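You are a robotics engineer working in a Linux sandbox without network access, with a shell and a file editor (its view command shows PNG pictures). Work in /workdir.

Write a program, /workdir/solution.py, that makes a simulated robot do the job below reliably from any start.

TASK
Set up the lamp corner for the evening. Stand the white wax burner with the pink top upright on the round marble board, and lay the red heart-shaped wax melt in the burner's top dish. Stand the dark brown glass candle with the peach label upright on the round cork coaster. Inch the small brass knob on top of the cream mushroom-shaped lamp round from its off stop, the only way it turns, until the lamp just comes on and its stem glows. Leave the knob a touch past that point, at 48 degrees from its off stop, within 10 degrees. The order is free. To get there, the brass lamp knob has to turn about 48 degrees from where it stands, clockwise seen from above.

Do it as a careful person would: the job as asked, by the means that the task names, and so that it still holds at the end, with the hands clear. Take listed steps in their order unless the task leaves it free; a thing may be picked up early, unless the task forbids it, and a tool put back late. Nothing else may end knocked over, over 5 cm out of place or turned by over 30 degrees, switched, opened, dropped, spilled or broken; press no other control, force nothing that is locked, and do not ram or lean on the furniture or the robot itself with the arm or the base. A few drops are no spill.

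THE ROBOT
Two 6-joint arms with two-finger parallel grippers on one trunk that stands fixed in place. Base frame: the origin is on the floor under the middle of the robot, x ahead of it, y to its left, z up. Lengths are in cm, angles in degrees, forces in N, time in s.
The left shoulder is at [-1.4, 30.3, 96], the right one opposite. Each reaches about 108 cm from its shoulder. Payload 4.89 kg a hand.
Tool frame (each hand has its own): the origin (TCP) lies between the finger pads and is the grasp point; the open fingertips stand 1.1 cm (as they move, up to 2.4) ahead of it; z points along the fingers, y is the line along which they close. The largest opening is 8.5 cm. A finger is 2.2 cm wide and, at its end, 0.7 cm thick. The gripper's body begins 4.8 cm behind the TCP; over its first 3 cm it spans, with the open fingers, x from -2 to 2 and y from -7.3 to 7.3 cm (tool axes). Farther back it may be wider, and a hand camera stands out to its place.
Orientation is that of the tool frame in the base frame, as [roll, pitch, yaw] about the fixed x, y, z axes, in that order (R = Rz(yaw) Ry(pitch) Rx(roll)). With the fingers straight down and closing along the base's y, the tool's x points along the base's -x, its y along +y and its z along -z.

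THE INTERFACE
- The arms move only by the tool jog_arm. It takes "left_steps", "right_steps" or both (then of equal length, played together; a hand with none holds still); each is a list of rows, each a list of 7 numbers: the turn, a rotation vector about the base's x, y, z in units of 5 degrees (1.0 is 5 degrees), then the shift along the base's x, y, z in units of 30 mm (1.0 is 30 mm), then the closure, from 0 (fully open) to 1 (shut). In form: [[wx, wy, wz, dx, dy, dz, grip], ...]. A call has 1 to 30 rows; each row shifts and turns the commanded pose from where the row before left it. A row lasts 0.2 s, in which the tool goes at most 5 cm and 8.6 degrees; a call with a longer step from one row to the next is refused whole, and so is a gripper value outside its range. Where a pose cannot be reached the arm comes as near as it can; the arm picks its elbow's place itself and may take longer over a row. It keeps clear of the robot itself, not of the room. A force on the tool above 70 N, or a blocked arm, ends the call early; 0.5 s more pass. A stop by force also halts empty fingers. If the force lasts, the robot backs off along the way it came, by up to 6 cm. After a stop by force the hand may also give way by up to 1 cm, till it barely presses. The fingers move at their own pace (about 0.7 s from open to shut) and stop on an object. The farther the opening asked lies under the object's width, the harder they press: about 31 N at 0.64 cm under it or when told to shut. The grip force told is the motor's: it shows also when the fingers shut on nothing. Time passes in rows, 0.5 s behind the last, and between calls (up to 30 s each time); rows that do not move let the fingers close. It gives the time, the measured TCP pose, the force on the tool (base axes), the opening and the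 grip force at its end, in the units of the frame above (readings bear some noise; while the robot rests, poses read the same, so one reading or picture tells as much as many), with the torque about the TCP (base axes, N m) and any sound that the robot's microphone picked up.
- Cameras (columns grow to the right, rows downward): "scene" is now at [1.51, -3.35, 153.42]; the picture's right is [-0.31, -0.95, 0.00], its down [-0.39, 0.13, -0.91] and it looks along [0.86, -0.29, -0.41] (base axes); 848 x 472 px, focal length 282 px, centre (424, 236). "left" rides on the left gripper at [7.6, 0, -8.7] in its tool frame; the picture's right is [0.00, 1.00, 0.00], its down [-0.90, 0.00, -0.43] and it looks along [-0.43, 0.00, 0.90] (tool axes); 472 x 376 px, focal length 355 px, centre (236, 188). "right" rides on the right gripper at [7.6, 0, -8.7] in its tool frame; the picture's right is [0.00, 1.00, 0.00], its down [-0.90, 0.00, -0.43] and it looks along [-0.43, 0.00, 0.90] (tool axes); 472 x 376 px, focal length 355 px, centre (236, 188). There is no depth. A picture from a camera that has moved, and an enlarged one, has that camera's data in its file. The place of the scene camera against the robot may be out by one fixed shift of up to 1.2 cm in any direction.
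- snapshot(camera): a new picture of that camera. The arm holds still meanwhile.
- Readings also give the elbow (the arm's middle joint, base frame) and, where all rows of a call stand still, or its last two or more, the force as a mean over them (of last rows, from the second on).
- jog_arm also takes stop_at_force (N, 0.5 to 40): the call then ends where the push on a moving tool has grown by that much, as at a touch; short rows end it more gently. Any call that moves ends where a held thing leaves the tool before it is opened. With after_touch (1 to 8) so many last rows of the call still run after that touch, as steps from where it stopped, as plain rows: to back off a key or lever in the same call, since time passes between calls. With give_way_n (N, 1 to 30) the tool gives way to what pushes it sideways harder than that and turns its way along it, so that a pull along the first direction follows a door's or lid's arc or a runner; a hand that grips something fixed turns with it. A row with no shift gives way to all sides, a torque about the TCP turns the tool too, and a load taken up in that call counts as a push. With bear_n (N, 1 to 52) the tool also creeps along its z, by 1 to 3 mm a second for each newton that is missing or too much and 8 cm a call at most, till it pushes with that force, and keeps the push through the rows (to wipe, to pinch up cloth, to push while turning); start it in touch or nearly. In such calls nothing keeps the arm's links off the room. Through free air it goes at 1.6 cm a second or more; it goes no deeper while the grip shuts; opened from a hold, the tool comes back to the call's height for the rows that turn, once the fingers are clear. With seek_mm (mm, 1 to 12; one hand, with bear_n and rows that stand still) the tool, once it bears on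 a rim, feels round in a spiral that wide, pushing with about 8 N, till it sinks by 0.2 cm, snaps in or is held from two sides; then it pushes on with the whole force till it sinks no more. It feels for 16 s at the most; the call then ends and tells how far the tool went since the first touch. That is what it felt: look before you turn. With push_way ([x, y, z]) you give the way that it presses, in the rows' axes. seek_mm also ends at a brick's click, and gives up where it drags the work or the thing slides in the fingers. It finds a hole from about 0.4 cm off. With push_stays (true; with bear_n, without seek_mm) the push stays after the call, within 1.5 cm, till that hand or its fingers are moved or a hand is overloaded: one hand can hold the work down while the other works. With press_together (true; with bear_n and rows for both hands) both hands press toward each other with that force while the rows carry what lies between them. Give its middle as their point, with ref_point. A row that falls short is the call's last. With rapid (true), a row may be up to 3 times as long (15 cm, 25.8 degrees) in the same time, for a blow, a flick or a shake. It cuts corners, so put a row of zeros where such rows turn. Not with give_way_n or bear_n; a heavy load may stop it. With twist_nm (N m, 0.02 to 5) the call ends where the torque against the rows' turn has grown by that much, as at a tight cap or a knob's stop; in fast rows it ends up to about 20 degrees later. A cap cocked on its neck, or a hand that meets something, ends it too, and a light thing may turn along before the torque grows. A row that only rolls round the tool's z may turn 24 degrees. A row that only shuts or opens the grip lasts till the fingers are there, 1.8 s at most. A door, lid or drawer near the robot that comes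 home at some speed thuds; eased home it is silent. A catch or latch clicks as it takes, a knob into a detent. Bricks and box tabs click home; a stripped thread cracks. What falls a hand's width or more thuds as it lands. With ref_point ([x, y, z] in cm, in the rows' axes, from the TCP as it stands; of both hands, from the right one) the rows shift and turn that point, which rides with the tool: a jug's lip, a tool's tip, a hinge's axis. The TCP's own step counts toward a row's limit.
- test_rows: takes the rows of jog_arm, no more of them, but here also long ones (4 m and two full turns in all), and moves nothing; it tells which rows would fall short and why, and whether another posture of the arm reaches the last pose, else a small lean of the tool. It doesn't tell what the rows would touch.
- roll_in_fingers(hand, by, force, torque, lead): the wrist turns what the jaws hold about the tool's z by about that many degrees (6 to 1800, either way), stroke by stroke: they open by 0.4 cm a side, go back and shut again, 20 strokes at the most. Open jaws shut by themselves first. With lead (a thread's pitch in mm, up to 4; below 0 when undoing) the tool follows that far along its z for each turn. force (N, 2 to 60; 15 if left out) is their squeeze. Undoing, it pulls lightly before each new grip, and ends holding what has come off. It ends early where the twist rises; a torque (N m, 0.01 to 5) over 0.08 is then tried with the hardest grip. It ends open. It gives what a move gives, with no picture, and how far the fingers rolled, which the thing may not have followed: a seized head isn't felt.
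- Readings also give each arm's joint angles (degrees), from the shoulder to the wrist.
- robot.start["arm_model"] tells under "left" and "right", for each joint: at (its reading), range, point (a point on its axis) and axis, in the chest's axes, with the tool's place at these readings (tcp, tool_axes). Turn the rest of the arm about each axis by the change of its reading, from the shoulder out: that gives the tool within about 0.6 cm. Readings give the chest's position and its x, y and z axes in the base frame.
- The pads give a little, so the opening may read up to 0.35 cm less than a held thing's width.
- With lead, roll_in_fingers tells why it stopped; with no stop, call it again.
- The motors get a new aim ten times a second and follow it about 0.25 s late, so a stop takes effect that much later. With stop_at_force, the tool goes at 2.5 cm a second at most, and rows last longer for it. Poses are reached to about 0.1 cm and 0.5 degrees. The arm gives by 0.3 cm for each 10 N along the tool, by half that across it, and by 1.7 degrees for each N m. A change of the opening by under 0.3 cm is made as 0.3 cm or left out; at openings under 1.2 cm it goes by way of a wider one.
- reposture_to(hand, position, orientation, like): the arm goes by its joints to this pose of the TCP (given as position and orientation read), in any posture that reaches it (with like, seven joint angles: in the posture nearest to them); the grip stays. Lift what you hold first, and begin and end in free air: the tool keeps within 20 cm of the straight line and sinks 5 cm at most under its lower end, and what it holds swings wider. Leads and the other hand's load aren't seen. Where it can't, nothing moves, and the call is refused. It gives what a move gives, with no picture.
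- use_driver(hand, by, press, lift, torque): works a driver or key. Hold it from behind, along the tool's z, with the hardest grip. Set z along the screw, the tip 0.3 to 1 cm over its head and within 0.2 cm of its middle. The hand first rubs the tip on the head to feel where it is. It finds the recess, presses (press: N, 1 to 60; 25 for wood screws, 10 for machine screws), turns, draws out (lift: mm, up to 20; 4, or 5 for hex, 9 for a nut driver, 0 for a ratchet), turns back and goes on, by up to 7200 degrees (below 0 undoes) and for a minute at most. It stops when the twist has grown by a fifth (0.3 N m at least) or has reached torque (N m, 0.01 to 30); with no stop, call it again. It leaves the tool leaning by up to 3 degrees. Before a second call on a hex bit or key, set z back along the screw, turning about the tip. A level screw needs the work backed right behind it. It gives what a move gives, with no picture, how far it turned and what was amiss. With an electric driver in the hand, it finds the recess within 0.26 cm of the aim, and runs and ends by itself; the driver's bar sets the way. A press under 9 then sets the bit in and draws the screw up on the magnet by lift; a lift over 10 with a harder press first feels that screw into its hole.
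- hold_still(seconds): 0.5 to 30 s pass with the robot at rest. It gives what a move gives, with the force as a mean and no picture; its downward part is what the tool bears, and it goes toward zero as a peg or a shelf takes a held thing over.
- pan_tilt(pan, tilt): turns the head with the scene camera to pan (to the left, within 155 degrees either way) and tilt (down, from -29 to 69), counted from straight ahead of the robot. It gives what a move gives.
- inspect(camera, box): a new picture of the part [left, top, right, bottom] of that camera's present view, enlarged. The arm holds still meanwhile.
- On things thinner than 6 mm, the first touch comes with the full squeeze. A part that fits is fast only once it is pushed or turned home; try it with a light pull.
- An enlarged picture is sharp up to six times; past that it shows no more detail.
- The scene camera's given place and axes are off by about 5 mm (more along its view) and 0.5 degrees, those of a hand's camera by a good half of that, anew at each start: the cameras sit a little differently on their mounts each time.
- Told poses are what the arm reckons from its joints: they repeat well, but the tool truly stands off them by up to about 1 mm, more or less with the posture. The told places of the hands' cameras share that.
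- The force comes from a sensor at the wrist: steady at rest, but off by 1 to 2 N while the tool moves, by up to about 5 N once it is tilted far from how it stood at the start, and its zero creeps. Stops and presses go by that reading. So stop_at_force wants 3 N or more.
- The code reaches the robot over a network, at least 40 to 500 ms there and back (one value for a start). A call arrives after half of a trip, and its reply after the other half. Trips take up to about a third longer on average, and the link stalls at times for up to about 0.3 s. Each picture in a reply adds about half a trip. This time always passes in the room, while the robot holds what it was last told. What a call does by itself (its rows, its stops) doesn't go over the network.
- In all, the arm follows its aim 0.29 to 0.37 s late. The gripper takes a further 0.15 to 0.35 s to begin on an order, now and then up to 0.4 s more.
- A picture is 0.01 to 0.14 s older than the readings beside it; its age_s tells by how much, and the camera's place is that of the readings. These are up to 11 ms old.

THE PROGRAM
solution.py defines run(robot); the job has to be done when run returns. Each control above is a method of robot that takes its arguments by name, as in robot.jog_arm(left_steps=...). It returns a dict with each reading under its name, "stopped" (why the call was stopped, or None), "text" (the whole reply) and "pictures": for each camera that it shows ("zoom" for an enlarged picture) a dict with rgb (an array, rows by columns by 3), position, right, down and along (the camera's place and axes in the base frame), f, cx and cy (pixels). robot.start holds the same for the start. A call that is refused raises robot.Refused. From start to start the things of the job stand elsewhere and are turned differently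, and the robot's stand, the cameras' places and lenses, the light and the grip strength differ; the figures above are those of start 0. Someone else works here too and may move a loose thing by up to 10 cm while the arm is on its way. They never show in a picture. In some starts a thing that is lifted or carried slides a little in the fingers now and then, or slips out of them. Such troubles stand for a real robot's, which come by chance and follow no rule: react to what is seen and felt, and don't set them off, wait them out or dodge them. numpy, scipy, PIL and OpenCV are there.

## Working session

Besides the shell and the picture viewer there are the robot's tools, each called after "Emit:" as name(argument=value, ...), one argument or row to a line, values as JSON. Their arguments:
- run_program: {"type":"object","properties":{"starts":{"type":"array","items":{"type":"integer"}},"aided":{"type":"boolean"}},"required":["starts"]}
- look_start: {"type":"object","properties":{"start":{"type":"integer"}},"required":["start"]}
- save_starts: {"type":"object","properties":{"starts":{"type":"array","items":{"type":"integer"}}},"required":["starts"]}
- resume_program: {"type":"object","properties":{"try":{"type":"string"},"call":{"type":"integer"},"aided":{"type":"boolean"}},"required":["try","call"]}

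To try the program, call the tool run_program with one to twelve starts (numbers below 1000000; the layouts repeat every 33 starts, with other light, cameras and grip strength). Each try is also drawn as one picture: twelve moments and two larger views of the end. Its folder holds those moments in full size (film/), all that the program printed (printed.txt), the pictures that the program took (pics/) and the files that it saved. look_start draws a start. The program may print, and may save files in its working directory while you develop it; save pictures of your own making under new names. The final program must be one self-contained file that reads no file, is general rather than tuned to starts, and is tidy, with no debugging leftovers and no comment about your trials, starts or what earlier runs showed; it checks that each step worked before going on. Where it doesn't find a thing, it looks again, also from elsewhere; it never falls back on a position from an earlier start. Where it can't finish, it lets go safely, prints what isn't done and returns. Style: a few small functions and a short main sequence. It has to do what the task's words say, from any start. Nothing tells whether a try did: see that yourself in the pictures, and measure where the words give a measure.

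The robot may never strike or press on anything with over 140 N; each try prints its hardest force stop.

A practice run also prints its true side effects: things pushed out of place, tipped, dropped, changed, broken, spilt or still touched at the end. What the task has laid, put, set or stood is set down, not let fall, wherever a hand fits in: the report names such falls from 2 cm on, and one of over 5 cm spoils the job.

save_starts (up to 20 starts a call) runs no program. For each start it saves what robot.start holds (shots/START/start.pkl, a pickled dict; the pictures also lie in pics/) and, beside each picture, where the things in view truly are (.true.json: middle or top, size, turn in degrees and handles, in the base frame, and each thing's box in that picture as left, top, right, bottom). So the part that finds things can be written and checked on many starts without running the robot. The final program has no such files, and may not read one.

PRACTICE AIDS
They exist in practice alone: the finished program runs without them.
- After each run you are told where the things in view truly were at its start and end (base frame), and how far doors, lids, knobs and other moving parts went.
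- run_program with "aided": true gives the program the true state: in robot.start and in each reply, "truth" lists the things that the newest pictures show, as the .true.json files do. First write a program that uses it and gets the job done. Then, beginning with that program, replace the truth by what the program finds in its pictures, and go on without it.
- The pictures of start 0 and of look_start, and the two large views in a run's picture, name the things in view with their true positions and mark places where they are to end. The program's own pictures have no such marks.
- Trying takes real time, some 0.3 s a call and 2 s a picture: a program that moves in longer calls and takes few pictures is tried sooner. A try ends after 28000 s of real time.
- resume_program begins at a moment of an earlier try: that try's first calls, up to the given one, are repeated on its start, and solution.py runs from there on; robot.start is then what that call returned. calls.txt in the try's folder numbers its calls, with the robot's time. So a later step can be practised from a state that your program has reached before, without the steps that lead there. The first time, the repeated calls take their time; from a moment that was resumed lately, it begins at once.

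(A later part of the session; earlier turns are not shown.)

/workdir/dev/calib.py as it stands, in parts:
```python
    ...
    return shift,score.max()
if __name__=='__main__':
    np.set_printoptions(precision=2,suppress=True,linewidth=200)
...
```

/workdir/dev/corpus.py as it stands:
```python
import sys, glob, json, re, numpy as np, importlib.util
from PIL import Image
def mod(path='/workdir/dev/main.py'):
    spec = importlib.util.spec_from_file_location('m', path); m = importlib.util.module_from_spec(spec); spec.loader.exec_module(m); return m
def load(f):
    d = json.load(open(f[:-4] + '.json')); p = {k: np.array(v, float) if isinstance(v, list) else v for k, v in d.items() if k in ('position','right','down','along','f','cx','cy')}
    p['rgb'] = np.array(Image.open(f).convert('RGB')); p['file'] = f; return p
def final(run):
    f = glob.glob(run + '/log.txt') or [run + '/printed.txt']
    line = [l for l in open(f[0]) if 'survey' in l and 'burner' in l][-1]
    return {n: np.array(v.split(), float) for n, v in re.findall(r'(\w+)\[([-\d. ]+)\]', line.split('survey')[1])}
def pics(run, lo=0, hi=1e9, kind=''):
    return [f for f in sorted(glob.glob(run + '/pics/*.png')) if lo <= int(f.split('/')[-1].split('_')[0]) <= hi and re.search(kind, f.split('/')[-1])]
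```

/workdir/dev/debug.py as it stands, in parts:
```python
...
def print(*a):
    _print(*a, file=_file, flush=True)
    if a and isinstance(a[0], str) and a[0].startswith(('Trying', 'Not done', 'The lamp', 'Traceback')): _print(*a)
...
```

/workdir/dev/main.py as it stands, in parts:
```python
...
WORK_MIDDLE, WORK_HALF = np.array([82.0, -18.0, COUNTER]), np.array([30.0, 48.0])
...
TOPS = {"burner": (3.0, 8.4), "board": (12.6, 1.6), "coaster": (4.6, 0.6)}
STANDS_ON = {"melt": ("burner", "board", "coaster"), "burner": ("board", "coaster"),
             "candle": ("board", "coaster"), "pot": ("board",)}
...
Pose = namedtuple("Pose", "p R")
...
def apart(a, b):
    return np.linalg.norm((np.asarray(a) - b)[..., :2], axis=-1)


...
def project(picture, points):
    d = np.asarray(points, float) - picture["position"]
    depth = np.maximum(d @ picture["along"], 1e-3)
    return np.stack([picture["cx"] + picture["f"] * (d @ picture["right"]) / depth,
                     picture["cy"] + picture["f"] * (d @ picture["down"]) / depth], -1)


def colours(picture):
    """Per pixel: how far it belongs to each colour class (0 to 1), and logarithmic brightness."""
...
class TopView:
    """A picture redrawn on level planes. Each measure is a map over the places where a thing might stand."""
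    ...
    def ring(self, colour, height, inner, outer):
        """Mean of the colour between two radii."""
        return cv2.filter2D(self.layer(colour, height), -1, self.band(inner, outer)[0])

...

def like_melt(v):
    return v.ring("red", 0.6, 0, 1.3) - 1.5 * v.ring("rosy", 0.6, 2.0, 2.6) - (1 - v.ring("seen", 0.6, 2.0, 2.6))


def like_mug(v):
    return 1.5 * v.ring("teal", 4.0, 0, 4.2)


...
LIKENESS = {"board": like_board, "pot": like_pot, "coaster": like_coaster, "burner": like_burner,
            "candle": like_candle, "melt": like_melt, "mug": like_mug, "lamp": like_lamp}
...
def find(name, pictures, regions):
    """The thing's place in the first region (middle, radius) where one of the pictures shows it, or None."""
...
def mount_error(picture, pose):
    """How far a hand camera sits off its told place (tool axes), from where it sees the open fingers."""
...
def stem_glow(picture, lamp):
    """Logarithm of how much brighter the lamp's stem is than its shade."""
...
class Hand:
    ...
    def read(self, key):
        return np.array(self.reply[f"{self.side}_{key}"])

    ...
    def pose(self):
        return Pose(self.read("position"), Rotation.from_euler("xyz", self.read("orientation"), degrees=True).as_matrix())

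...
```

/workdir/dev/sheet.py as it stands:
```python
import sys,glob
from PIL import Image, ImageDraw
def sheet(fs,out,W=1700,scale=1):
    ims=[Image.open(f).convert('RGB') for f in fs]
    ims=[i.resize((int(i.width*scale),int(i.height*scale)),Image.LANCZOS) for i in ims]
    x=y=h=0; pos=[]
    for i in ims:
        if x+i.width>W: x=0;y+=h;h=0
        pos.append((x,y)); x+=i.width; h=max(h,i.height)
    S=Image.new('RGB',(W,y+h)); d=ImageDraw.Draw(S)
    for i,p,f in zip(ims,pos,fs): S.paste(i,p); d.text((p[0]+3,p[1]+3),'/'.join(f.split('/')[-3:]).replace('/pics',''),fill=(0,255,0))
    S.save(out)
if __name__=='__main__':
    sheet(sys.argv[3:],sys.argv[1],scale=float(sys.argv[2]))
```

Emit:
run_program(
  starts=[52,33,1024,5051,70006,300007,900017,123456],
)

```text
start 52: the program ran to its end; ended at 328 s after 181 calls; force stops 0; side effects: none; picture: runs/009_start52/film.png
truly, at the start (base frame, cm): wax burner middle [79.0, -8.1, 96.3], turned -17.0 degrees; marble board top [73.2, -42.5, 92.6], turned -180.0 degrees; wax melt middle [66.0, -21.8, 91.6], turned 53.0 degrees; wax burner dish top [79.0, -8.1, 99.4], turned -17.0 degrees; jar candle middle [73.0, 5.3, 94.6], turned 26.0 degrees; cork coaster middle [95.9, -4.5, 91.3], turned 10.0 degrees; brass lamp knob middle [99.3, -42.2, 122.2], turned to 0.0 degrees (shut 0.0, open 90.0)
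truly, at the end (base frame, cm): wax burner middle [69.5, -38.2, 97.9], turned -35.0 degrees; marble board top [73.2, -42.5, 92.6], turned -180.0 degrees; wax melt middle [69.7, -38.4, 101.6], turned 39.0 degrees; wax burner dish top [69.5, -38.2, 101.0], turned -35.0 degrees; jar candle middle [95.9, -4.4, 95.2], turned 14.0 degrees; cork coaster middle [95.9, -4.5, 91.3], turned 10.0 degrees; brass lamp knob middle [99.3, -42.2, 122.2], turned to 46.6 degrees (shut 0.0, open 90.0)
truly, parts that move: brass lamp knob turns from 0 (shut) to 90 (open) degrees: 0 at the start, 0 to 48.1 on the way, 46.6 at the end; speaker play button slides from 0 (shut) to 3 (open) mm: -0 at the start, -0 to -0 on the way, -0 at the end; volume up button slides from 0 (shut) to 3 (open) mm: -0 at the start, -0 to -0 on the way, -0 at the end; pod lid turns from 0 (shut) to 95 (open) degrees: -0 at the start, -0 to -0 on the way, -0 at the end; top baking drawer slides from 0 (shut) to 390 (open) mm: 0 at the start, 0 to 0 on the way, 0 at the end; left socket switch turns from -10 (shut) to 10 (open) degrees: 10 at the start, 10 to 10 on the way, 10 at the end
The lamp corner is set up.

start 33: the program ran to its end; ended at 400 s after 192 calls; force stops 0; side effects: none; picture: runs/009_start33/film.png
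truly, at the start (base frame, cm): wax burner middle [73.8, -19.4, 96.3], turned 86.0 degrees; marble board top [73.2, -42.5, 92.6], turned 180.0 degrees; wax melt middle [58.9, -22.4, 91.6], turned -69.0 degrees; wax burner dish top [73.8, -19.4, 99.4], turned 86.0 degrees; jar candle middle [64.3, -14.8, 94.6], turned 93.0 degrees; cork coaster middle [96.3, 8.8, 91.3], turned -1.0 degrees
truly, at the end (base frame, cm): wax burner middle [69.6, -38.1, 97.9], turned 75.0 degrees; marble board top [73.2, -42.5, 92.6], turned 180.0 degrees; wax melt middle [69.5, -38.1, 101.6], turned -86.0 degrees; wax burner dish top [69.6, -38.1, 101.0], turned 75.0 degrees; jar candle middle [96.3, 8.7, 95.2], turned 117.0 degrees; cork coaster middle [96.3, 8.7, 91.3], turned -1.0 degrees; brass lamp knob middle [99.3, -42.2, 122.2], turned to 45.9 degrees (shut 0.0, open 90.0)
truly, parts that move: brass lamp knob turns from 0 (shut) to 90 (open) degrees: 0 at the start, 0 to 45.9 on the way, 45.9 at the end; speaker play button slides from 0 (shut) to 3 (open) mm: -0 at the start, -0 to -0 on the way, -0 at the end; volume down button slides from 0 (shut) to 3 (open) mm: -0 at the start, -0 to -0 on the way, -0 at the end; volume up button slides from 0 (shut) to 3 (open) mm: -0 at the start, -0 to -0 on the way, -0 at the end; pod lid turns from 0 (shut) to 95 (open) degrees: -0 at the start, -0 to -0 on the way, -0 at the end; left socket switch turns from -10 (shut) to 10 (open) degrees: 10 at the start, 10 to 10 on the way, 10 at the end
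Trying again: the melt is not where it was seen
The lamp corner is set up.

start 1024: the program ran to its end; ended at 401 s after 200 calls; force stops 0; side effects: none; picture: runs/009_start1024/film.png
truly, at the start (base frame, cm): wax burner middle [83.1, -19.1, 96.3], turned -34.0 degrees; marble board top [73.2, -42.5, 92.6], turned 180.0 degrees; wax melt middle [66.2, -16.4, 91.6], turned 50.0 degrees; wax burner dish top [83.1, -19.1, 99.4], turned -34.0 degrees; jar candle middle [77.3, 8.5, 94.6], turned 56.0 degrees; cork coaster middle [80.7, -3.8, 91.3], turned 14.0 degrees; brass lamp knob middle [99.3, -42.2, 122.2], turned to 0.0 degrees (shut 0.0, open 90.0)
truly, at the end (base frame, cm): wax burner middle [69.2, -38.0, 97.9], turned -48.0 degrees; marble board top [73.2, -42.5, 92.6], turned 180.0 degrees; wax melt middle [69.5, -38.2, 101.6], turned 30.0 degrees; wax burner dish top [69.2, -38.0, 101.0], turned -48.0 degrees; jar candle middle [80.8, -3.7, 95.2], turned 36.0 degrees; cork coaster middle [80.7, -3.8, 91.3], turned 14.0 degrees; brass lamp knob middle [99.3, -42.2, 122.2], turned to 47.4 degrees (shut 0.0, open 90.0)
truly, parts that move: brass lamp knob turns from 0 (shut) to 90 (open) degrees: 0 at the start, 0 to 47.4 on the way, 47.4 at the end; speaker play button slides from 0 (shut) to 3 (open) mm: -0 at the start, -0 to -0 on the way, -0 at the end; volume up button slides from 0 (shut) to 3 (open) mm: -0 at the start, -0 to -0 on the way, -0 at the end; pod lid turns from 0 (shut) to 95 (open) degrees: -0 at the start, -0 to -0 on the way, -0 at the end; top baking drawer slides from 0 (shut) to 390 (open) mm: 0 at the start, 0 to 0 on the way, 0 at the end; volume down button slides from 0 (shut)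 to 3 (open) mm: -0 at the start, -0 to -0 on the way, -0 at the end; left socket switch turns from -10 (shut) to 10 (open) degrees: 10 at the start, 10 to 10 on the way, 10 at the end
Trying again: the fingers met something on their way to the candle
The lamp corner is set up.

start 5051: the program ran to its end; ended at 381 s after 181 calls; force stops 0; side effects: none; picture: runs/009_start5051/film.png
truly, at the start (base frame, cm): wax burner middle [73.1, -10.4, 96.3], turned 23.0 degrees; marble board top [73.2, -42.5, 92.6], turned 180.0 degrees; wax melt middle [66.3, -19.3, 91.6], turned -82.0 degrees; wax burner dish top [73.1, -10.4, 99.4], turned 23.0 degrees; jar candle middle [60.2, -10.9, 94.6], turned 77.0 degrees; cork coaster middle [86.6, -8.1, 91.3], turned 156.0 degrees; brass lamp knob middle [99.3, -42.2, 122.2], turned to 0.0 degrees (shut 0.0, open 90.0)
truly, at the end (base frame, cm): wax burner middle [69.6, -37.7, 97.9], turned 3.0 degrees; marble board top [73.2, -42.5, 92.6], turned 180.0 degrees; wax melt middle [69.4, -37.9, 101.6], turned -68.0 degrees; wax burner dish top [69.6, -37.7, 101.0], turned 3.0 degrees; jar candle middle [86.7, -8.1, 95.2], turned 70.0 degrees; cork coaster middle [86.6, -8.1, 91.3], turned 156.0 degrees; brass lamp knob middle [99.3, -42.2, 122.2], turned to 47.9 degrees (shut 0.0, open 90.0)
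truly, parts that move: brass lamp knob turns from 0 (shut) to 90 (open) degrees: 0 at the start, 0 to 48.7 on the way, 47.9 at the end; speaker play button slides from 0 (shut) to 3 (open) mm: -0 at the start, -0 to -0 on the way, -0 at the end; volume up button slides from 0 (shut) to 3 (open) mm: -0 at the start, -0 to -0 on the way, -0 at the end; left socket switch turns from -10 (shut) to 10 (open) degrees: 10 at the start, 10 to 10 on the way, 10 at the end; volume down button slides from 0 (shut) to 3 (open) mm: -0 at the start, -0 to -0 on the way, -0 at the end
The lamp corner is set up.

start 70006: the program ran to its end; ended at 312 s after 181 calls; force stops 0; side effects: none; picture: runs/009_start70006/film.png
truly, at the start (base frame, cm): wax burner middle [90.8, -3.7, 96.3], turned 22.0 degrees; marble board top [78.2, -42.5, 92.6], turned 180.0 degrees; wax melt middle [65.7, -15.8, 91.6], turned -90.0 degrees; wax burner dish top [90.8, -3.7, 99.4], turned 22.0 degrees; jar candle middle [66.5, 10.9, 94.6], turned 38.0 degrees; cork coaster middle [76.4, -3.4, 91.3], turned 7.0 degrees
truly, at the end (base frame, cm): wax burner middle [74.7, -37.6, 97.9], turned 8.0 degrees; marble board top [78.2, -42.5, 92.6], turned 180.0 degrees; wax melt middle [74.6, -37.4, 101.6], turned -95.0 degrees; wax burner dish top [74.7, -37.6, 101.0], turned 8.0 degrees; jar candle middle [76.4, -3.4, 95.2], turned 25.0 degrees; cork coaster middle [76.4, -3.4, 91.3], turned 7.0 degrees; brass lamp knob middle [104.3, -42.2, 122.2], turned to 48.0 degrees (shut 0.0, open 90.0)
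truly, parts that move: brass lamp knob turns from 0 (shut) to 90 (open) degrees: 0 at the start, 0 to 48 on the way, 48 at the end; speaker play button slides from 0 (shut) to 3 (open) mm: -0 at the start, -0 to -0 on the way, -0 at the end; volume down button slides from 0 (shut) to 3 (open) mm: -0 at the start, -0 to -0 on the way, -0 at the end; pod lid turns from 0 (shut) to 95 (open) degrees: -0 at the start, -0 to -0 on the way, -0 at the end; volume up button slides from 0 (shut) to 3 (open) mm: -0 at the start, -0 to -0 on the way, -0 at the end; top baking drawer slides from 0 (shut) to 390 (open) mm: 0 at the start, 0 to 0 on the way, 0 at the end
The lamp corner is set up.

start 300007: the program ran to its end; ended at 327 s after 183 calls; force stops 0; side effects: none; picture: runs/009_start300007/film.png
truly, at the start (base frame, cm): wax burner middle [97.0, 0.4, 96.3], turned 167.0 degrees; marble board top [78.2, -37.5, 92.6], turned 180.0 degrees; wax melt middle [87.9, -17.9, 91.6], turned 75.0 degrees; wax burner dish top [97.0, 0.4, 99.4], turned 167.0 degrees; jar candle middle [71.8, 14.3, 94.6], turned -21.0 degrees; cork coaster middle [80.7, -5.9, 91.3], turned 141.0 degrees
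truly, at the end (base frame, cm): wax burner middle [74.2, -33.3, 97.9], turned 151.0 degrees; marble board top [78.2, -37.5, 92.6], turned 180.0 degrees; wax melt middle [74.7, -33.6, 101.6], turned 54.0 degrees; wax burner dish top [74.2, -33.3, 101.0], turned 151.0 degrees; jar candle middle [80.9, -5.9, 95.2], turned -36.0 degrees; cork coaster middle [80.7, -5.9, 91.3], turned 141.0 degrees; brass lamp knob middle [104.3, -37.2, 122.2], turned to 47.8 degrees (shut 0.0, open 90.0)
truly, parts that move: brass lamp knob turns from 0 (shut) to 90 (open) degrees: 0 at the start, 0 to 47.8 on the way, 47.8 at the end; speaker play button slides from 0 (shut) to 3 (open) mm: -0 at the start, -0 to -0 on the way, -0 at the end; volume down button slides from 0 (shut) to 3 (open) mm: -0 at the start, -0 to -0 on the way, -0 at the end; pod lid turns from 0 (shut) to 95 (open) degrees: -0 at the start, -0 to -0 on the way, -0 at the end; volume up button slides from 0 (shut) to 3 (open) mm: -0 at the start, -0 to -0 on the way, -0 at the end; top baking drawer slides from 0 (shut) to 390 (open) mm: 0 at the start, 0 to 0 on the way, 0 at the end
The lamp corner is set up.

start 900017: the program ran to its end; ended at 324 s after 184 calls; force stops 0; side effects: none; picture: runs/009_start900017/film.png
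truly, at the start (base frame, cm): wax burner middle [78.2, -14.5, 96.3], turned -116.0 degrees; marble board top [78.2, -42.5, 92.6], turned 180.0 degrees; wax melt middle [63.5, -11.5, 91.6], turned 92.0 degrees; wax burner dish top [78.2, -14.5, 99.4], turned -116.0 degrees; jar candle middle [70.3, 8.2, 94.6], turned -94.0 degrees; cork coaster middle [86.4, 4.7, 91.3], turned -133.0 degrees
truly, at the end (base frame, cm): wax burner middle [74.2, -38.2, 97.9], turned -136.0 degrees; marble board top [78.2, -42.5, 92.6], turned 180.0 degrees; wax melt middle [74.4, -38.2, 101.6], turned 82.0 degrees; wax burner dish top [74.2, -38.2, 101.0], turned -136.0 degrees; jar candle middle [86.6, 4.5, 95.2], turned -91.0 degrees; cork coaster middle [86.4, 4.7, 91.3], turned -133.0 degrees; brass lamp knob middle [104.3, -42.2, 122.2], turned to 46.5 degrees (shut 0.0, open 90.0)
truly, parts that move: brass lamp knob turns from 0 (shut) to 90 (open) degrees: 0 at the start, 0 to 46.5 on the way, 46.5 at the end; speaker play button slides from 0 (shut) to 3 (open) mm: -0 at the start, -0 to -0 on the way, -0 at the end; volume down button slides from 0 (shut) to 3 (open) mm: -0 at the start, -0 to -0 on the way, -0 at the end; pod lid turns from 0 (shut) to 95 (open) degrees: -0 at the start, -0 to -0 on the way, -0 at the end; top baking drawer slides from 0 (shut) to 390 (open) mm: 0 at the start, 0 to 0 on the way, 0 at the end; volume up button slides from 0 (shut) to 3 (open) mm: -0 at the start, -0 to -0 on the way, -0 at the end
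The lamp corner is set up.

start 123456: the program ran to its end; ended at 336 s after 181 calls; force stops 0; side effects: none; picture: runs/009_start123456/film.png
truly, at the start (base frame, cm): wax burner middle [86.9, -3.6, 96.3], turned -5.0 degrees; marble board top [73.2, -37.5, 92.6], turned 180.0 degrees; wax melt middle [74.7, -1.7, 91.6], turned 93.0 degrees; wax burner dish top [86.9, -3.6, 99.4], turned -5.0 degrees; jar candle middle [79.0, -14.1, 94.6], turned 171.0 degrees; cork coaster middle [68.4, 9.3, 91.3], turned -137.0 degrees; brass lamp knob middle [99.3, -37.2, 122.2], turned to 0.0 degrees (shut 0.0, open 90.0)
truly, at the end (base frame, cm): wax burner middle [69.3, -33.3, 97.9], turned -20.0 degrees; marble board top [73.2, -37.5, 92.6], turned 180.0 degrees; wax melt middle [69.2, -33.5, 101.6], turned 63.0 degrees; wax burner dish top [69.3, -33.3, 101.0], turned -20.0 degrees; jar candle middle [68.4, 9.4, 95.2], turned -171.0 degrees; cork coaster middle [68.4, 9.3, 91.3], turned -137.0 degrees; brass lamp knob middle [99.3, -37.2, 122.2], turned to 48.1 degrees (shut 0.0, open 90.0)
truly, parts that move: brass lamp knob turns from 0 (shut) to 90 (open) degrees: 0 at the start, 0 to 48.2 on the way, 48.1 at the end; speaker play button slides from 0 (shut) to 3 (open) mm: -0 at the start, -0 to -0 on the way, -0 at the end; volume down button slides from 0 (shut) to 3 (open) mm: -0 at the start, -0 to -0 on the way, -0 at the end; volume up button slides from 0 (shut) to 3 (open) mm: -0 at the start, -0 to -0 on the way, -0 at the end
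The lamp corner is set up.
```

```bash
python3 -c "print([(s,s%33) for s in [52, 33, 1024, 5051, 70006, 300007, 900017, 123456]])"
```

```text
[(52, 19), (33, 0), (1024, 1), (5051, 2), (70006, 13), (300007, 4), (900017, 8), (123456, 3)]
```

```bash
cd /workdir && grep -n -B7 -A12 Trying runs/009_start33/log.txt | cut -c1-210; echo; grep -n -B7 -A14 Trying runs/009_start1024/log.txt | cut -c1-210; grep -n "" runs/009_start1024/calls.txt | sed -n 92,112p | cut -c1-220
```

```text
9-  [22] feel_down left 1.03 F [-0.2  0.2 -2.2]
10-  [26] glance right burner [ 69.65 -38.2   92.6 ] 
11-[31 53.3s] survey board[ 73.2 -42.2  91. ] pot[ 81.2 -52.   92.6] coaster[101.1   9.4  91. ] burner[ 74.4 -39.6  92.6] candle[ 64.6 -14.8  91. ] melt[ 62.7 -22.9  91. ] mug[91.  23.9 91. ] lamp[108.5 -44.8  
12-  [33] glance right board [ 73.2 -42.3  91. ] 
13-  [35] glance right burner [ 69.65 -38.15  92.6 ] 
14-[40 70.5s] survey board[ 73.  -42.3  91. ] pot[ 81.2 -52.   92.6] coaster[101.1   9.4  91. ] burner[ 74.4 -39.6  92.6] candle[ 64.6 -14.8  91. ] melt[ 62.7 -22.9  91. ] mug[91.  23.9 91. ] lamp[108.5 -44.8  
15-  [42] glance right burner [ 69.6 -38.2  92.6] 
16:Trying again: the melt is not where it was seen
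17-[49 88.0s] survey board[ 75.1 -42.5  91. ] pot[ 82.7 -52.1  92.6] coaster[101.1   9.4  91. ] burner[ 70.4 -37.8  91. ] candle[ 64.6 -14.8  91. ] mug[91.  23.9 91. ] lamp[108.5 -44.8  91. ] melt[ 62.7 -22.9  
18-  [51] glance right burner [ 69.7  -38.15  92.6 ] 
19-  [53] glance right melt [ 59.35 -22.4   91.  ] 
20-  [53] PLAN melt right Grip(tilt=5, side=0) 20 3
21-  [55] glance right melt [ 59.3 -22.4  91. ] 
22-  [57] feel_down left -0.01 F [-0.3  0.3  0.3]
23-  [58] shut 2.96 20.1 F [-0.6  0.1  0.4]
24-  [61] glance right burner [ 69.65 -38.15  92.6 ] 
25-  [64] feel_down left 0.79 F [-0.1  0.3  0.3]
26-  [68] glance right melt [ 69.75 -38.2  101.  ] 
27-[73 136.1s] survey board[ 73.3 -42.3  91. ] pot[ 81.1 -51.7  92.6] coaster[101.1   9.4  91. ] burner[ 74.4 -39.6  92.6] candle[ 64.6 -14.8  91. ] mug[91.  23.9 91. ] lamp[108.5 -44.8  91. ] melt[ 69.8 -38.2 
28-  [75] glance right burner [ 69.65 -38.15  92.6 ] 

26-  [68] glance right melt [ 69.25 -38.05 101.  ] 
27-[73 131.4s] survey board[ 72.9 -42.3  91. ] pot[ 76.6 -49.8  92.6] coaster[80.7 -3.9 91. ] burner[ 69.2 -38.   92.6] candle[79.6  7.4 91. ] melt[ 69.3 -38.  101. ] mug[89.3 22.  91. ] lamp[104.6 -45.8  91. ]
28-  [75] glance right coaster [80.65 -3.85 91.  ] 
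29-  [78] glance left candle [77.3   8.25 91.  ] 
30-  [78] PLAN candle right Grip(tilt=5, side=0) 35 27
31-  [81] glance right candle [77.35  8.4  91.  ] 
32-  [84] feel_down left 3.83 F [0.1 0.6 1.5]
33:Trying again: the fingers met something on their way to the candle
34-[92 179.1s] survey board[ 72.9 -42.3  91. ] pot[ 76.6 -49.8  92.6] coaster[80.7 -3.9 91. ] burner[ 69.2 -38.   92.6] candle[84.6  3.2 91. ] melt[ 69.3 -38.  101. ] mug[86.9 22.2 91. ] lamp[104.6 -45.8  91. ]
35-  [94] glance right coaster [80.65 -3.85 91.  ] 
36-  [96] glance right candle [82.2   4.45 91.  ] 
37-  [96] PLAN candle right Grip(tilt=10, side=0) 46 27
38-  [98] glance right candle [82.1  4.4 91. ] 
39-  [100] feel_down left -0.03 F [-0.1 -0.7  0.8]
40-  [101] shut 6.24 43.6 F [-0.2 -0.5  0.8]
41-  [104] glance right coaster [80.8  -3.75 91.  ] 
42-  [107] feel_down left 0.80 F [-0.3 -0.7 -1.1]
43-  [111] glance right candle [80.85 -3.75 91.6 ] 
44-[116 225.2s] survey board[ 72.9 -42.3  91. ] pot[ 76.6 -49.8  92.6] coaster[80.8 -3.8 91. ] burner[ 69.2 -38.   92.6] candle[80.9 -3.7 91.6] melt[ 69.3 -38.  101. ] mug[87.3 22.1 91. ] lamp[104.6 -45.8  91. 
45-  [118] glance right coaster [80.8 -3.8 91. ] 
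46-  [120] glance right candle [80.9  -3.75 91.6 ] 
47-[125 242.8s] survey board[ 72.9 -42.3  91. ] pot[ 76.6 -49.8  92.6] coaster[80.7 -3.8 91. ] burner[ 69.2 -38.   92.6] candle[80.9 -3.7 91.6] melt[ 69.3 -38.  101. ] mug[87.3 22.1 91. ] lamp[104.6 -45.8  91. 
92:92 180.7 s inspect
93:93 190.1 s jog_arm
94:94 190.4 s snapshot
95:95 193.1 s jog_arm
96:96 193.4 s snapshot
97:97 195.8 s jog_arm
98:98 196.1 s snapshot
99:99 198.2 s jog_arm
100:100 201.9 s jog_arm
101:101 204.2 s jog_arm
102:102 206.1 s jog_arm
103:103 208.8 s jog_arm
104:104 209.1 s snapshot
105:105 210.9 s jog_arm
106:106 212.9 s jog_arm
107:107 214.3 s jog_arm
108:108 215.8 s jog_arm
109:109 217.7 s jog_arm
110:110 219.8 s jog_arm
111:111 220.2 s snapshot
112:112 225.2 s jog_arm
```

```bash
cd /workdir && P=runs/009_start33/pics; Q=runs/009_start1024/pics; ls $P | grep right.png | head -12 | tr '\n' ' '; ls $Q | grep -E "(right|left).png" | sed -n 17,26p | tr '\n' ' '; python3 dev/sheet.py my/z.png 0.9 $(ls $P/*right.png | sed -n '10p;12p') $(ls $Q/*_{right,left}.png | sort | sed -n '5,6p;12,13p;19,20p;22,25p')
```

```text
000_right.png 011_right.png 013_right.png 016_right.png 024_right.png 033_right.png 041_right.png 043_right.png 052_right.png 054_right.png 063_right.png 065_right.png 093_right.png 097_left.png 101_right.png 116_right.png 118_right.png 120_right.png 127_right.png 135_right.png 143_right.png 146_right.png 
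```

View /workdir/my/z.png

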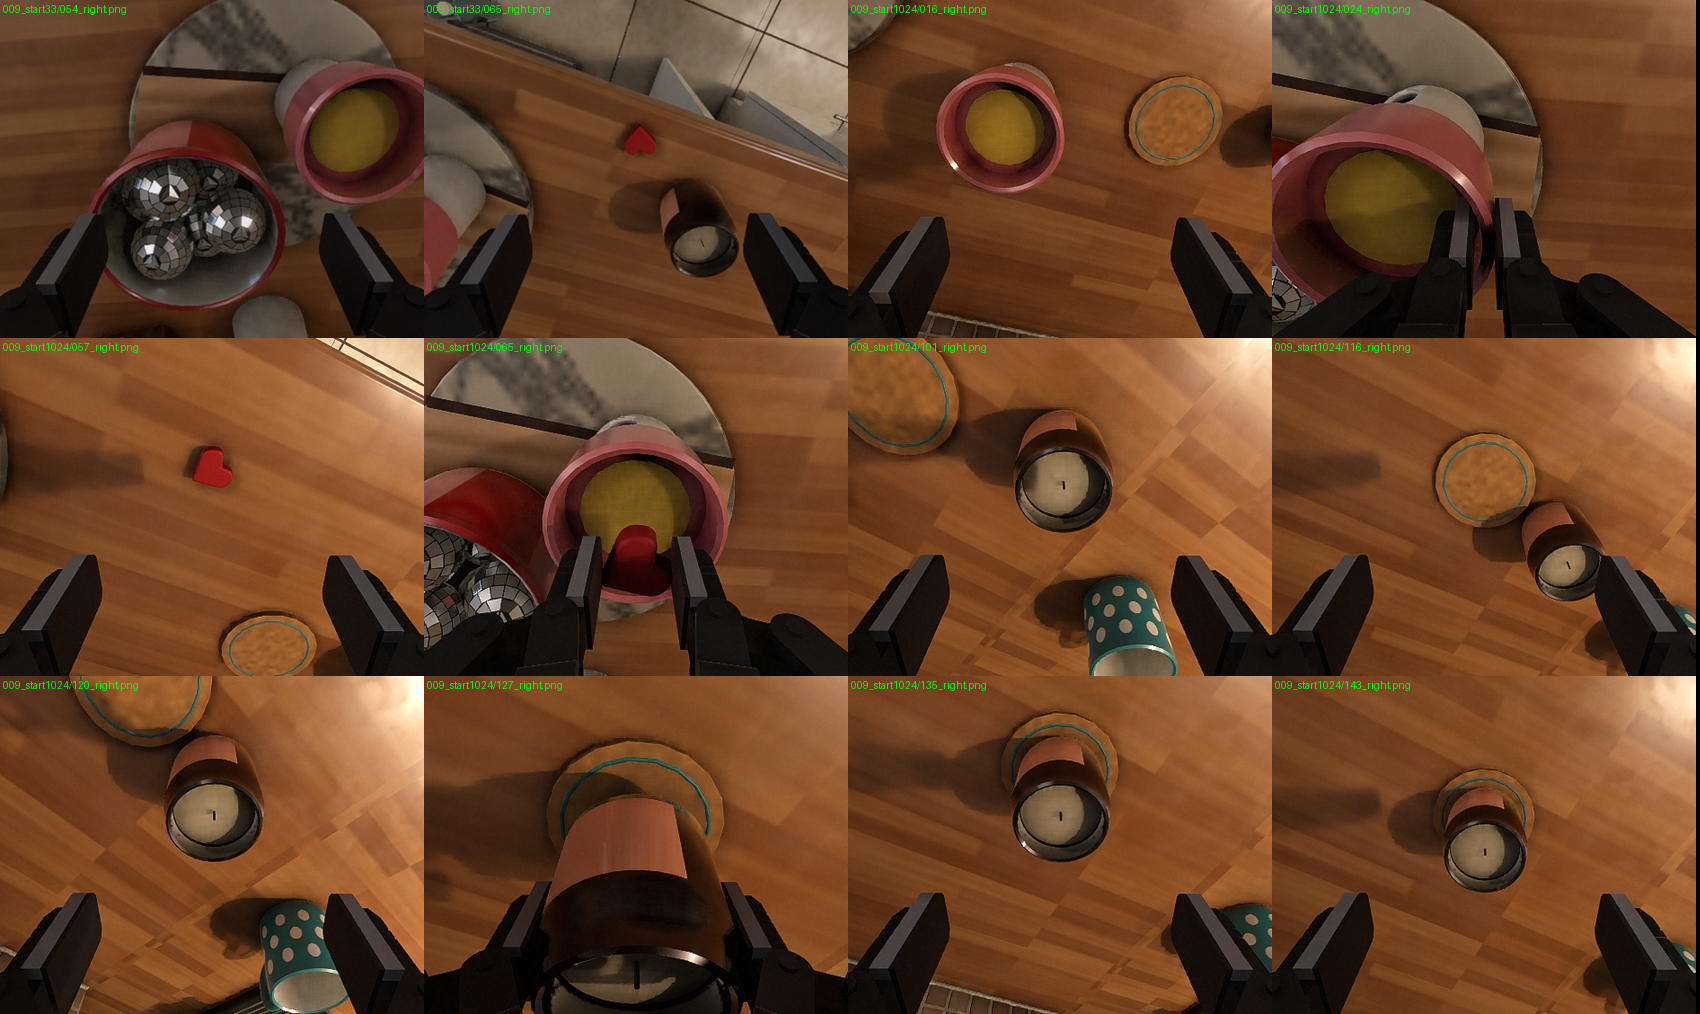

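```bash
cd /workdir && nproc && cat >> dev/corpus.py <<'E'
def starts(run):
    f = (glob.glob(run + '/log.txt') or [run + '/printed.txt'])[0]; at = {}
    for l in open(f):
        g = re.search(r'glance \w+ (\w+) \[([-\d. ]+)\]', l)
        if g: at.setdefault(g[1], np.array(g[2].split(), float))
    return at
def pose_of(m, p):
    M = np.array([[0, 1, 0], [-0.9, 0, -0.43], [-0.43, 0, 0.9]]); M /= np.linalg.norm(M, axis=1, keepdims=True)
    R = np.array([p['right'], p['down'], p['along']]).T @ M
    return m.Pose(p['position'] - R @ [7.6, 0, -8.7], R)
def labelled(m, run):
    """(picture, {name: place}, held, lit) for the regular runs of the first draft"""
    a, b = starts(run), final(run); k = -1; shift = {}
    for f in pics(run, 1):
        kind = f.split('_')[-1][:-4]
        if kind == 'scene': continue
        p = load(f)
        if kind != 'zoom':
            k += 1; pose = pose_of(m, p)
            if kind not in shift: shift[kind] = m.mount_error(p, pose)
            p['position'] = p['position'] + pose.R @ shift[kind]
        at, held = dict(b), None
        for n, kk in (('burner', 3), ('melt', 10), ('candle', 17)):
            if k < kk: at[n] = a[n]
            if k == kk and kind != 'zoom': held = n; at.pop(n)
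        yield p, at, held, k >= 23, kind, k
E
cat > dev/margins.py <<'E'
import sys; sys.path.insert(0,'/workdir/dev')
from corpus import *
from multiprocessing import Pool
import cv2, pickle
cv2.setNumThreads(1)
m=mod(); names=sys.argv[1].split(',') if len(sys.argv)>1 else list(m.LIKENESS)
H={'board':1.6,'pot':9,'coaster':.6,'burner':10,'candle':6,'melt':1,'mug':5,'lamp':32}
def work(run):
    out=[]
    for p,at,held,lit,kind,k in labelled(m,run):
        if k>27 and k not in (28,29,31) or k in (6,7,13,14,20): continue
        if kind=='zoom' and k not in (-1,11,18,27): continue
        for n in names:
            if n==held: continue
            zs=[91.]+[at[t][2]+m.TOPS[t][1] for t in m.STANDS_ON.get(n,()) if t in at]
            tops=[None]+[t for t in m.STANDS_ON.get(n,()) if t in at]
            true=0; false=(0,None)
            px=m.project(p,at[n]+H[n]*m.Z); h,w=p['rgb'].shape[:2]
            inview=(30<px[0]<w-30) and (30<px[1]<(h-20 if kind=='zoom' else h*0.6))
            tol=(12 if n=='lamp' else 6.5) if kind=='zoom' else 3 if n=='mug' else 1.5
            for z,t in zip(zs,tops):
                mid,half=(np.r_[m.WORK_MIDDLE[:2],z],m.WORK_HALF+12) if t is None else (np.r_[at[t][:2],z],m.TOPS[t][0]+18)
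                v=m.TopView(p,mid,half,0.2); s=m.LIKENESS[n](v)
                ok=(abs(v.places-m.WORK_MIDDLE)[...,:2]<m.WORK_HALF).all(-1)
                if t: ok&=m.apart(v.places,at[t])<m.TOPS[t][0]+(3 if kind=='zoom' else 0)
                s=np.where(ok,s,0)
                d=np.linalg.norm(m.project(p,v.places+H[n]*m.Z)-px,axis=-1)*np.linalg.norm(at[n]+H[n]*m.Z-p['position'])/p['f']
                if abs(z-at[n][2])<0.05: true=s[m.apart(v.places,at[n])<tol].max(initial=0)
                s=np.where((d>5)&(m.apart(v.places,at[n])>tol),s,0); i=np.unravel_index(s.argmax(),s.shape)
                if s[i]>false[0]: false=(s[i],v.places[i])
            out.append((n,kind=='zoom',lit,held,inview,true,false,p['file'][14:],k,at[n][2]))
    return out
if __name__=='__main__':
    runs=[r for r in sorted(glob.glob('/workdir/runs/00[6-9]_*')) if not r.endswith(('start33','start1024'))]
    res=sum(Pool().map(work,runs),[]); pickle.dump(res,open('/tmp/res.pkl','wb'))
    for n in names:
        for zoom in (1,0):
            r=[x for x in res if x[0]==n and x[1]==zoom]
            t=sorted([x for x in r if x[4]],key=lambda x:x[5]); f=sorted(r,key=lambda x:-x[6][0])
            print(n,'zoom' if zoom else 'hand','n',len(t),'true pct',np.round(np.percentile([x[5] for x in t],[0,2,5,10,25,50]),2) if t else '','false',np.round([x[6][0] for x in f[:40:5]],2))
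            if '-v' in sys.argv:
                print('   low:',' '.join(f'{x[7].replace("/pics","")[:-4]}(k{x[8]}){x[5]:.2f}' for x in t[:6]))
                print('   false:',' '.join(f'{x[7].replace("/pics","")[:-4]}{np.round(x[6][1])}' for x in f[:4] if x[6][0]))
E
time python3 dev/margins.py
```

```text
2
Still running in the background as job /tmp/bash_jobs.1000/f3183a33ab92 (pid 2576).
```

```bash
cat /tmp/bash_jobs.1000/f3183a33ab92/{stdout,stderr,rc}; ps aux | grep margins | head; free -m
```

```text
2
agent     2714  0.0  0.0   4320  2648 ?        S    18:15   0:00 grep margins
               total        used        free      shared  buff/cache   available
Mem:            3984        1531        2512          13         129        2453
Swap:              0           0           0
cat: /tmp/bash_jobs.1000/f3183a33ab92/rc: No such file or directory
```

```bash
cd /workdir && pkill -f margins.py; python3 - <<'E'
s=open('dev/margins.py').read()
s=s.replace("false=(s[i],v.places[i])","false=(float(s[i]),v.places[i].copy())")
s=s.replace("(np.r_[m.WORK_MIDDLE[:2],z],m.WORK_HALF+12) if t is None","((np.r_[m.WORK_MIDDLE[:2],z],m.WORK_HALF+6) if kind=='zoom' else (np.r_[p['position'][:2]+[12,0],z],32)) if t is None")
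s=s.replace("if n==held: continue","if n==held or kind!='zoom' and (n=='lamp')!=(23<=k<=27): continue")
s=s.replace("m.TOPS[t][0]+18","m.TOPS[t][0]+11")
open('dev/margins.py','w').write(s)
E
time timeout 570 python3 dev/margins.py burner,melt -v
```

```text
burner zoom n 175 true pct [0.48 0.56 0.59 0.62 0.66 0.74] false [0.07 0.03 0.02 0.01 0.01 0.01 0.01 0.01]
   low: 008_start8/079_zoom(k11)0.48 008_start8/120_zoom(k18)0.50 009_start70006/118_zoom(k18)0.54 009_start70006/079_zoom(k11)0.54 008_start17/079_zoom(k11)0.57 008_start17/117_zoom(k18)0.57
   false: 008_start13/079_zoom[ 76. -44.  91.] 008_start13/116_zoom[ 76. -45.  91.] 008_start13/078_zoom[ 76. -45.  91.] 008_start13/117_zoom[ 76. -44.  91.]
burner hand n 225 true pct [0.74 0.77 0.78 0.8  0.84 1.02] false [0.06 0.03 0.02 0.01 0.01 0.01 0.01 0.01]
   low: 008_start9/180_right(k28)0.74 007_start6/188_right(k29)0.75 008_start8/181_right(k28)0.76 008_start10/176_right(k28)0.76 008_start10/184_right(k29)0.76 008_start8/189_right(k29)0.77
   false: 009_start70006/032_right[ 73. -42.  93.] 009_start300007/032_right[ 74. -38.  91.] 009_start123456/032_right[ 67. -37.  93.] 007_start6/033_right[ 68. -42.  93.]
melt zoom n 172 true pct [0.   0.   0.01 0.09 0.15 0.24] false [0.26 0.23 0.22 0.22 0.21 0.21 0.2  0.2 ]
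   low: 009_start70006/078_zoom(k11)0.00 009_start70006/079_zoom(k11)0.00 009_start70006/117_zoom(k18)0.00 009_start70006/118_zoom(k18)0.00 008_start13/079_zoom(k11)0.00 008_start13/117_zoom(k18)0.01
   false: 008_start16/007_zoom[102. -59.  91.] 008_start16/118_zoom[102. -59.  91.] 008_start16/078_zoom[102. -59.  91.] 008_start15/007_zoom[ 93. -56.  91.]
melt hand n 178 true pct [0.73 0.84 0.86 0.88 0.9  0.92] false [0.48 0.47 0.46 0.44 0.43 0.4  0.35 0.33]
   low: 008_start18/024_right(k3)0.73 009_start300007/073_right(k11)0.84 006_start0/073_right(k11)0.84 006_start0/179_right(k28)0.84 006_start0/186_right(k29)0.84 006_start0/082_right(k12)0.84
   false: 009_start900017/041_right[ 77. -48.  93.] 008_start18/041_right[ 72. -48.  93.] 008_start8/041_right[ 77. -47.  93.] 008_start15/041_right[ 72. -53.  93.]
real	1m50.137s
user	3m26.798s
sys	0m2.152s
```

```bash
cd /workdir && python3 - <<'E'
s=open('dev/main.py').read()
old=s[s.index("def like_melt(v):"):s.index("def like_mug(v):")]
new='''def like_melt(v):
    round_it = {colour: v.ring(colour, 0.6, 2.0, 2.6) for colour in ("red", "rosy", "seen")}
    return v.ring("red", 0.6, 0, 1.3) - 2 * round_it["red"] - round_it["rosy"] - (1 - round_it["seen"])


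'''
s=s.replace(old,new)
open('dev/main.py','w').write(s)
s=open('dev/margins.py').read()
s=s.replace("inview=(30","inview=not(n=='melt' and kind=='zoom' and k>0) and (30")
open('dev/margins.py','w').write(s)
E
time timeout 570 python3 dev/margins.py melt,candle,coaster,lamp,mug -v
```

```text
melt zoom n 72 true pct [0.58 0.79 0.82 0.86 0.91 0.95] false [0.27 0.27 0.26 0.24 0.22 0.22 0.21 0.2 ]
   low: 007_start5/008_zoom(k-1)0.58 007_start4/006_zoom(k-1)0.79 007_start4/007_zoom(k-1)0.80 007_start4/008_zoom(k-1)0.81 008_start16/008_zoom(k-1)0.84 008_start16/006_zoom(k-1)0.85
   false: 007_start2/008_zoom[101. -65.  91.] 007_start2/007_zoom[100. -64.  91.] 007_start2/119_zoom[101. -65.  91.] 008_start7/007_zoom[102. -66.  91.]
melt hand n 178 true pct [0.71 0.82 0.84 0.87 0.89 0.92] false [0.28 0.25 0.23 0.21 0.21 0.2  0.19 0.19]
   low: 009_start300007/024_right(k3)0.71 008_start18/024_right(k3)0.73 007_start4/025_right(k3)0.74 006_start0/186_right(k29)0.82 006_start0/073_right(k11)0.82 009_start300007/073_right(k11)0.83
   false: 008_start16/041_right[ 72. -43.  93.] 008_start11/041_right[ 72. -43.  93.] 009_start123456/041_right[ 72. -43.  93.] 009_start900017/041_right[ 77. -48.  93.]
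candle zoom n 194 true pct [0.26 0.63 0.66 0.72 0.77 0.81] false [0.35 0.33 0.32 0.31 0.29 0.28 0.28 0.28]
   low: 008_start11/008_zoom(k-1)0.26 008_start11/079_zoom(k11)0.26 008_start12/008_zoom(k-1)0.62 008_start12/079_zoom(k11)0.63 007_start6/079_zoom(k11)0.63 007_start6/008_zoom(k-1)0.64
   false: 006_start0/077_zoom[92. 30. 91.] 008_start13/006_zoom[93. 28. 91.] 009_start70006/077_zoom[92. 29. 91.] 007_start1/077_zoom[89. 30. 91.]
candle hand n 138 true pct [0.49 0.7  0.76 0.79 0.84 0.91] false [0.51 0.43 0.39 0.39 0.37 0.36 0.35 0.35]
   low: 008_start18/197_right(k31)0.49 007_start3/054_right(k8)0.67 009_start123456/054_right(k8)0.68 007_start1/097_left(k15)0.70 008_start9/016_right(k2)0.71 008_start9/100_left(k16)0.74
   false: 008_start9/188_right[ 82. -46.  93.] 008_start7/185_right[ 78. -46.  93.] 009_start123456/177_right[ 82. -43.  93.] 008_start14/116_left[83. 24. 91.]
coaster zoom n 213 true pct [0.35 0.53 0.58 0.66 0.94 1.23] false [0.3  0.26 0.25 0.24 0.24 0.24 0.24 0.24]
   low: 008_start10/008_zoom(k-1)0.35 008_start9/121_zoom(k18)0.42 009_start5051/008_zoom(k-1)0.49 008_start15/117_zoom(k18)0.51 008_start10/117_zoom(k18)0.51 008_start18/122_zoom(k18)0.56
   false: 008_start14/078_zoom[86. 19. 91.] 008_start14/007_zoom[86. 19. 91.] 007_start5/007_zoom[100. -63.  91.] 009_start52/078_zoom[102. -64.  91.]
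coaster hand n 123 true pct [1.01 1.04 1.12 1.19 1.3  1.41] false [0.54 0.5  0.42 0.38 0.36 0.35 0.33 0.31]
   low: 008_start16/016_right(k2)1.01 008_start15/013_right(k1)1.03 008_start16/013_right(k1)1.03 008_start15/096_right(k16)1.06 008_start15/016_right(k2)1.08 008_start15/094_right(k15)1.10
   false: 007_start1/013_right[ 84. -19.  91.] 008_start8/016_right[ 79. -15.  91.] 008_start7/016_right[ 78. -21.  91.] 008_start11/013_right[ 80. -15.  91.]
lamp zoom n 75 true pct [0.58 0.58 0.59 0.6  0.64 0.68] false [0 0 0 0 0 0 0 0]
   low: 008_start17/008_zoom(k-1)0.58 008_start17/079_zoom(k11)0.58 008_start17/117_zoom(k18)0.58 008_start8/079_zoom(k11)0.59 007_start3/079_zoom(k11)0.59 007_start3/118_zoom(k18)0.60
   false: 
lamp hand n 25 true pct [1.25 1.28 1.32 1.37 1.42 1.48] false [0 0 0 0 0 0 0 0]
   low: 008_start9/166_right(k25)1.25 008_start12/163_right(k25)1.31 008_start10/162_right(k25)1.36 009_start52/164_right(k25)1.38 007_start5/163_right(k25)1.41 007_start1/167_right(k25)1.41
   false: 
mug zoom n 75 true pct [0.87 0.87 0.87 0.88 0.91 0.93] false [0.71 0.68 0.55 0.54 0.53 0.51 0.47 0.46]
   low: 008_start8/118_zoom(k18)0.87 008_start17/006_zoom(k-1)0.87 008_start17/115_zoom(k18)0.87 008_start17/077_zoom(k11)0.87 008_start8/077_zoom(k11)0.88 008_start9/077_zoom(k11)0.88
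   false: 009_start52/117_zoom[83. 21. 91.] 009_start52/077_zoom[83. 21. 91.] 009_start52/006_zoom[83. 21. 91.] 008_start12/006_zoom[82. 24. 91.]
mug hand n 4 true pct [0.56 0.56 0.57 0.57 0.59 0.71] false [0.66 0.56 0.5  0.43 0.37 0.32 0.29 0.27]
   low: 008_start14/124_left(k19)0.56 008_start14/198_left(k31)0.60 008_start13/016_right(k2)0.81 009_start70006/016_right(k2)0.89
   false: 009_start52/095_right[85. 21. 91.] 009_start70006/016_right[91. 27. 91.] 008_start8/095_right[89. 22. 91.] 009_start52/097_right[87. 29. 91.]
real	3m7.447s
user	5m54.736s
sys	0m3.178s
```

```bash
cd /workdir && time timeout 570 python3 dev/margins.py board,pot -v
```

```text
board zoom n 150 true pct [0.48 0.5  0.52 0.53 0.57 0.61] false [0.36 0.32 0.31 0.28 0.27 0.26 0.26 0.25]
   low: 008_start9/079_zoom(k11)0.48 008_start9/121_zoom(k18)0.49 008_start9/008_zoom(k-1)0.50 007_start6/120_zoom(k18)0.50 007_start6/079_zoom(k11)0.50 008_start10/117_zoom(k18)0.51
   false: 009_start70006/117_zoom[107. -35.  91.] 009_start70006/007_zoom[107. -35.  91.] 009_start70006/078_zoom[107. -35.  91.] 009_start300007/078_zoom[107. -31.  91.]
board hand n 224 true pct [0.   0.05 0.07 0.1  0.52 0.67] false [0.4  0.35 0.34 0.34 0.34 0.33 0.33 0.32]
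   low: 007_start4/025_right(k3)-0.00 009_start300007/032_right(k4)0.00 009_start300007/024_right(k3)0.00 007_start3/024_right(k3)0.05 007_start6/024_right(k3)0.05 008_start10/024_right(k3)0.05
   false: 008_start13/011_right[ 87. -48.  91.] 009_start300007/041_right[ 88. -44.  91.] 009_start123456/011_right[ 83. -44.  91.] 009_start70006/041_right[ 83. -52.  91.]
pot zoom n 150 true pct [0.72 0.75 0.78 0.85 0.91 1.04] false [0.21 0.18 0.17 0.16 0.16 0.15 0.15 0.15]
   low: 008_start10/078_zoom(k11)0.72 008_start10/116_zoom(k18)0.72 008_start10/007_zoom(k-1)0.73 006_start0/079_zoom(k11)0.75 006_start0/120_zoom(k18)0.75 008_start10/079_zoom(k11)0.76
   false: 007_start3/118_zoom[ 70. -33.  91.] 007_start3/079_zoom[ 70. -33.  91.] 007_start3/078_zoom[ 70. -33.  91.] 007_start3/117_zoom[ 70. -33.  91.]
pot hand n 56 true pct [0.57 0.67 0.77 1.03 1.33 1.43] false [0.31 0.24 0.22 0.21 0.21 0.2  0.19 0.19]
   low: 007_start4/076_right(k11)0.57 007_start3/073_right(k11)0.66 009_start123456/032_right(k4)0.77 006_start0/073_right(k11)0.78 009_start70006/032_right(k4)0.81 008_start13/032_right(k4)0.82
   false: 008_start12/033_right[ 73. -38.  91.] 008_start16/032_right[ 73. -32.  91.] 007_start1/032_right[ 73. -37.  91.] 009_start52/032_right[ 73. -37.  91.]
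real	1m35.547s
user	2m58.546s
sys	0m2.364s
```

```bash
cd /workdir && cat > /tmp/g.py <<'E'
import sys; sys.path.insert(0,'/workdir/dev')
from corpus import *
from scipy.ndimage import map_coordinates
m=mod()
def warm(p,lamp):
    out=[]
    for hs in (np.linspace(10,17,9),np.linspace(25,28,9)):
        px=m.project(p,lamp+hs[:,None]*m.Z).T[::-1]
        out.append([np.median(map_coordinates(m.colours(p)['log'][...,c],px,order=1)) for c in (0,2)])
    out=np.array(out); return out[0,0]-out[1,0], (out[0,0]-out[0,1])-(out[1,0]-out[1,1])
R=[]
for run in sorted(glob.glob('/workdir/runs/00[6-9]_*')):
    z=pics(run,1,1e9,'zoom')[2::3]; row=[]
    for f in (z[0],z[5],z[-1]):
        p=load(f); lamp=m.find('lamp',[p],[(m.WORK_MIDDLE,57)])
        row+=[m.stem_glow(p,lamp),*warm(p,lamp)]
    R.append(row)
R=np.array(R); print(np.round(R.min(0),2)); print(np.round(R.max(0),2))
import pickle; print(pickle.load(open('/workdir/shots/0/start.pkl','rb')).keys())
E
python3 /tmp/g.py
```

```text
[-0.32 -0.38 -0.01 -0.3  -0.39  0.03  0.47  0.64  0.6 ]
[-0.1  -0.22  0.14 -0.1  -0.21  0.13  0.57  0.78  0.74]
dict_keys(['stopped', 'text', 'time', 'left_position', 'left_orientation', 'left_force', 'left_ft_torque', 'left_opening', 'left_grasp_force', 'left_joint angles', 'left_elbow', 'right_position', 'right_orientation', 'right_force', 'right_ft_torque', 'right_opening', 'right_grasp_force', 'right_joint angles', 'right_elbow', 'chest position', 'chest axes', 'head pan, tilt', 'pictures', 'arm_model'])
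```

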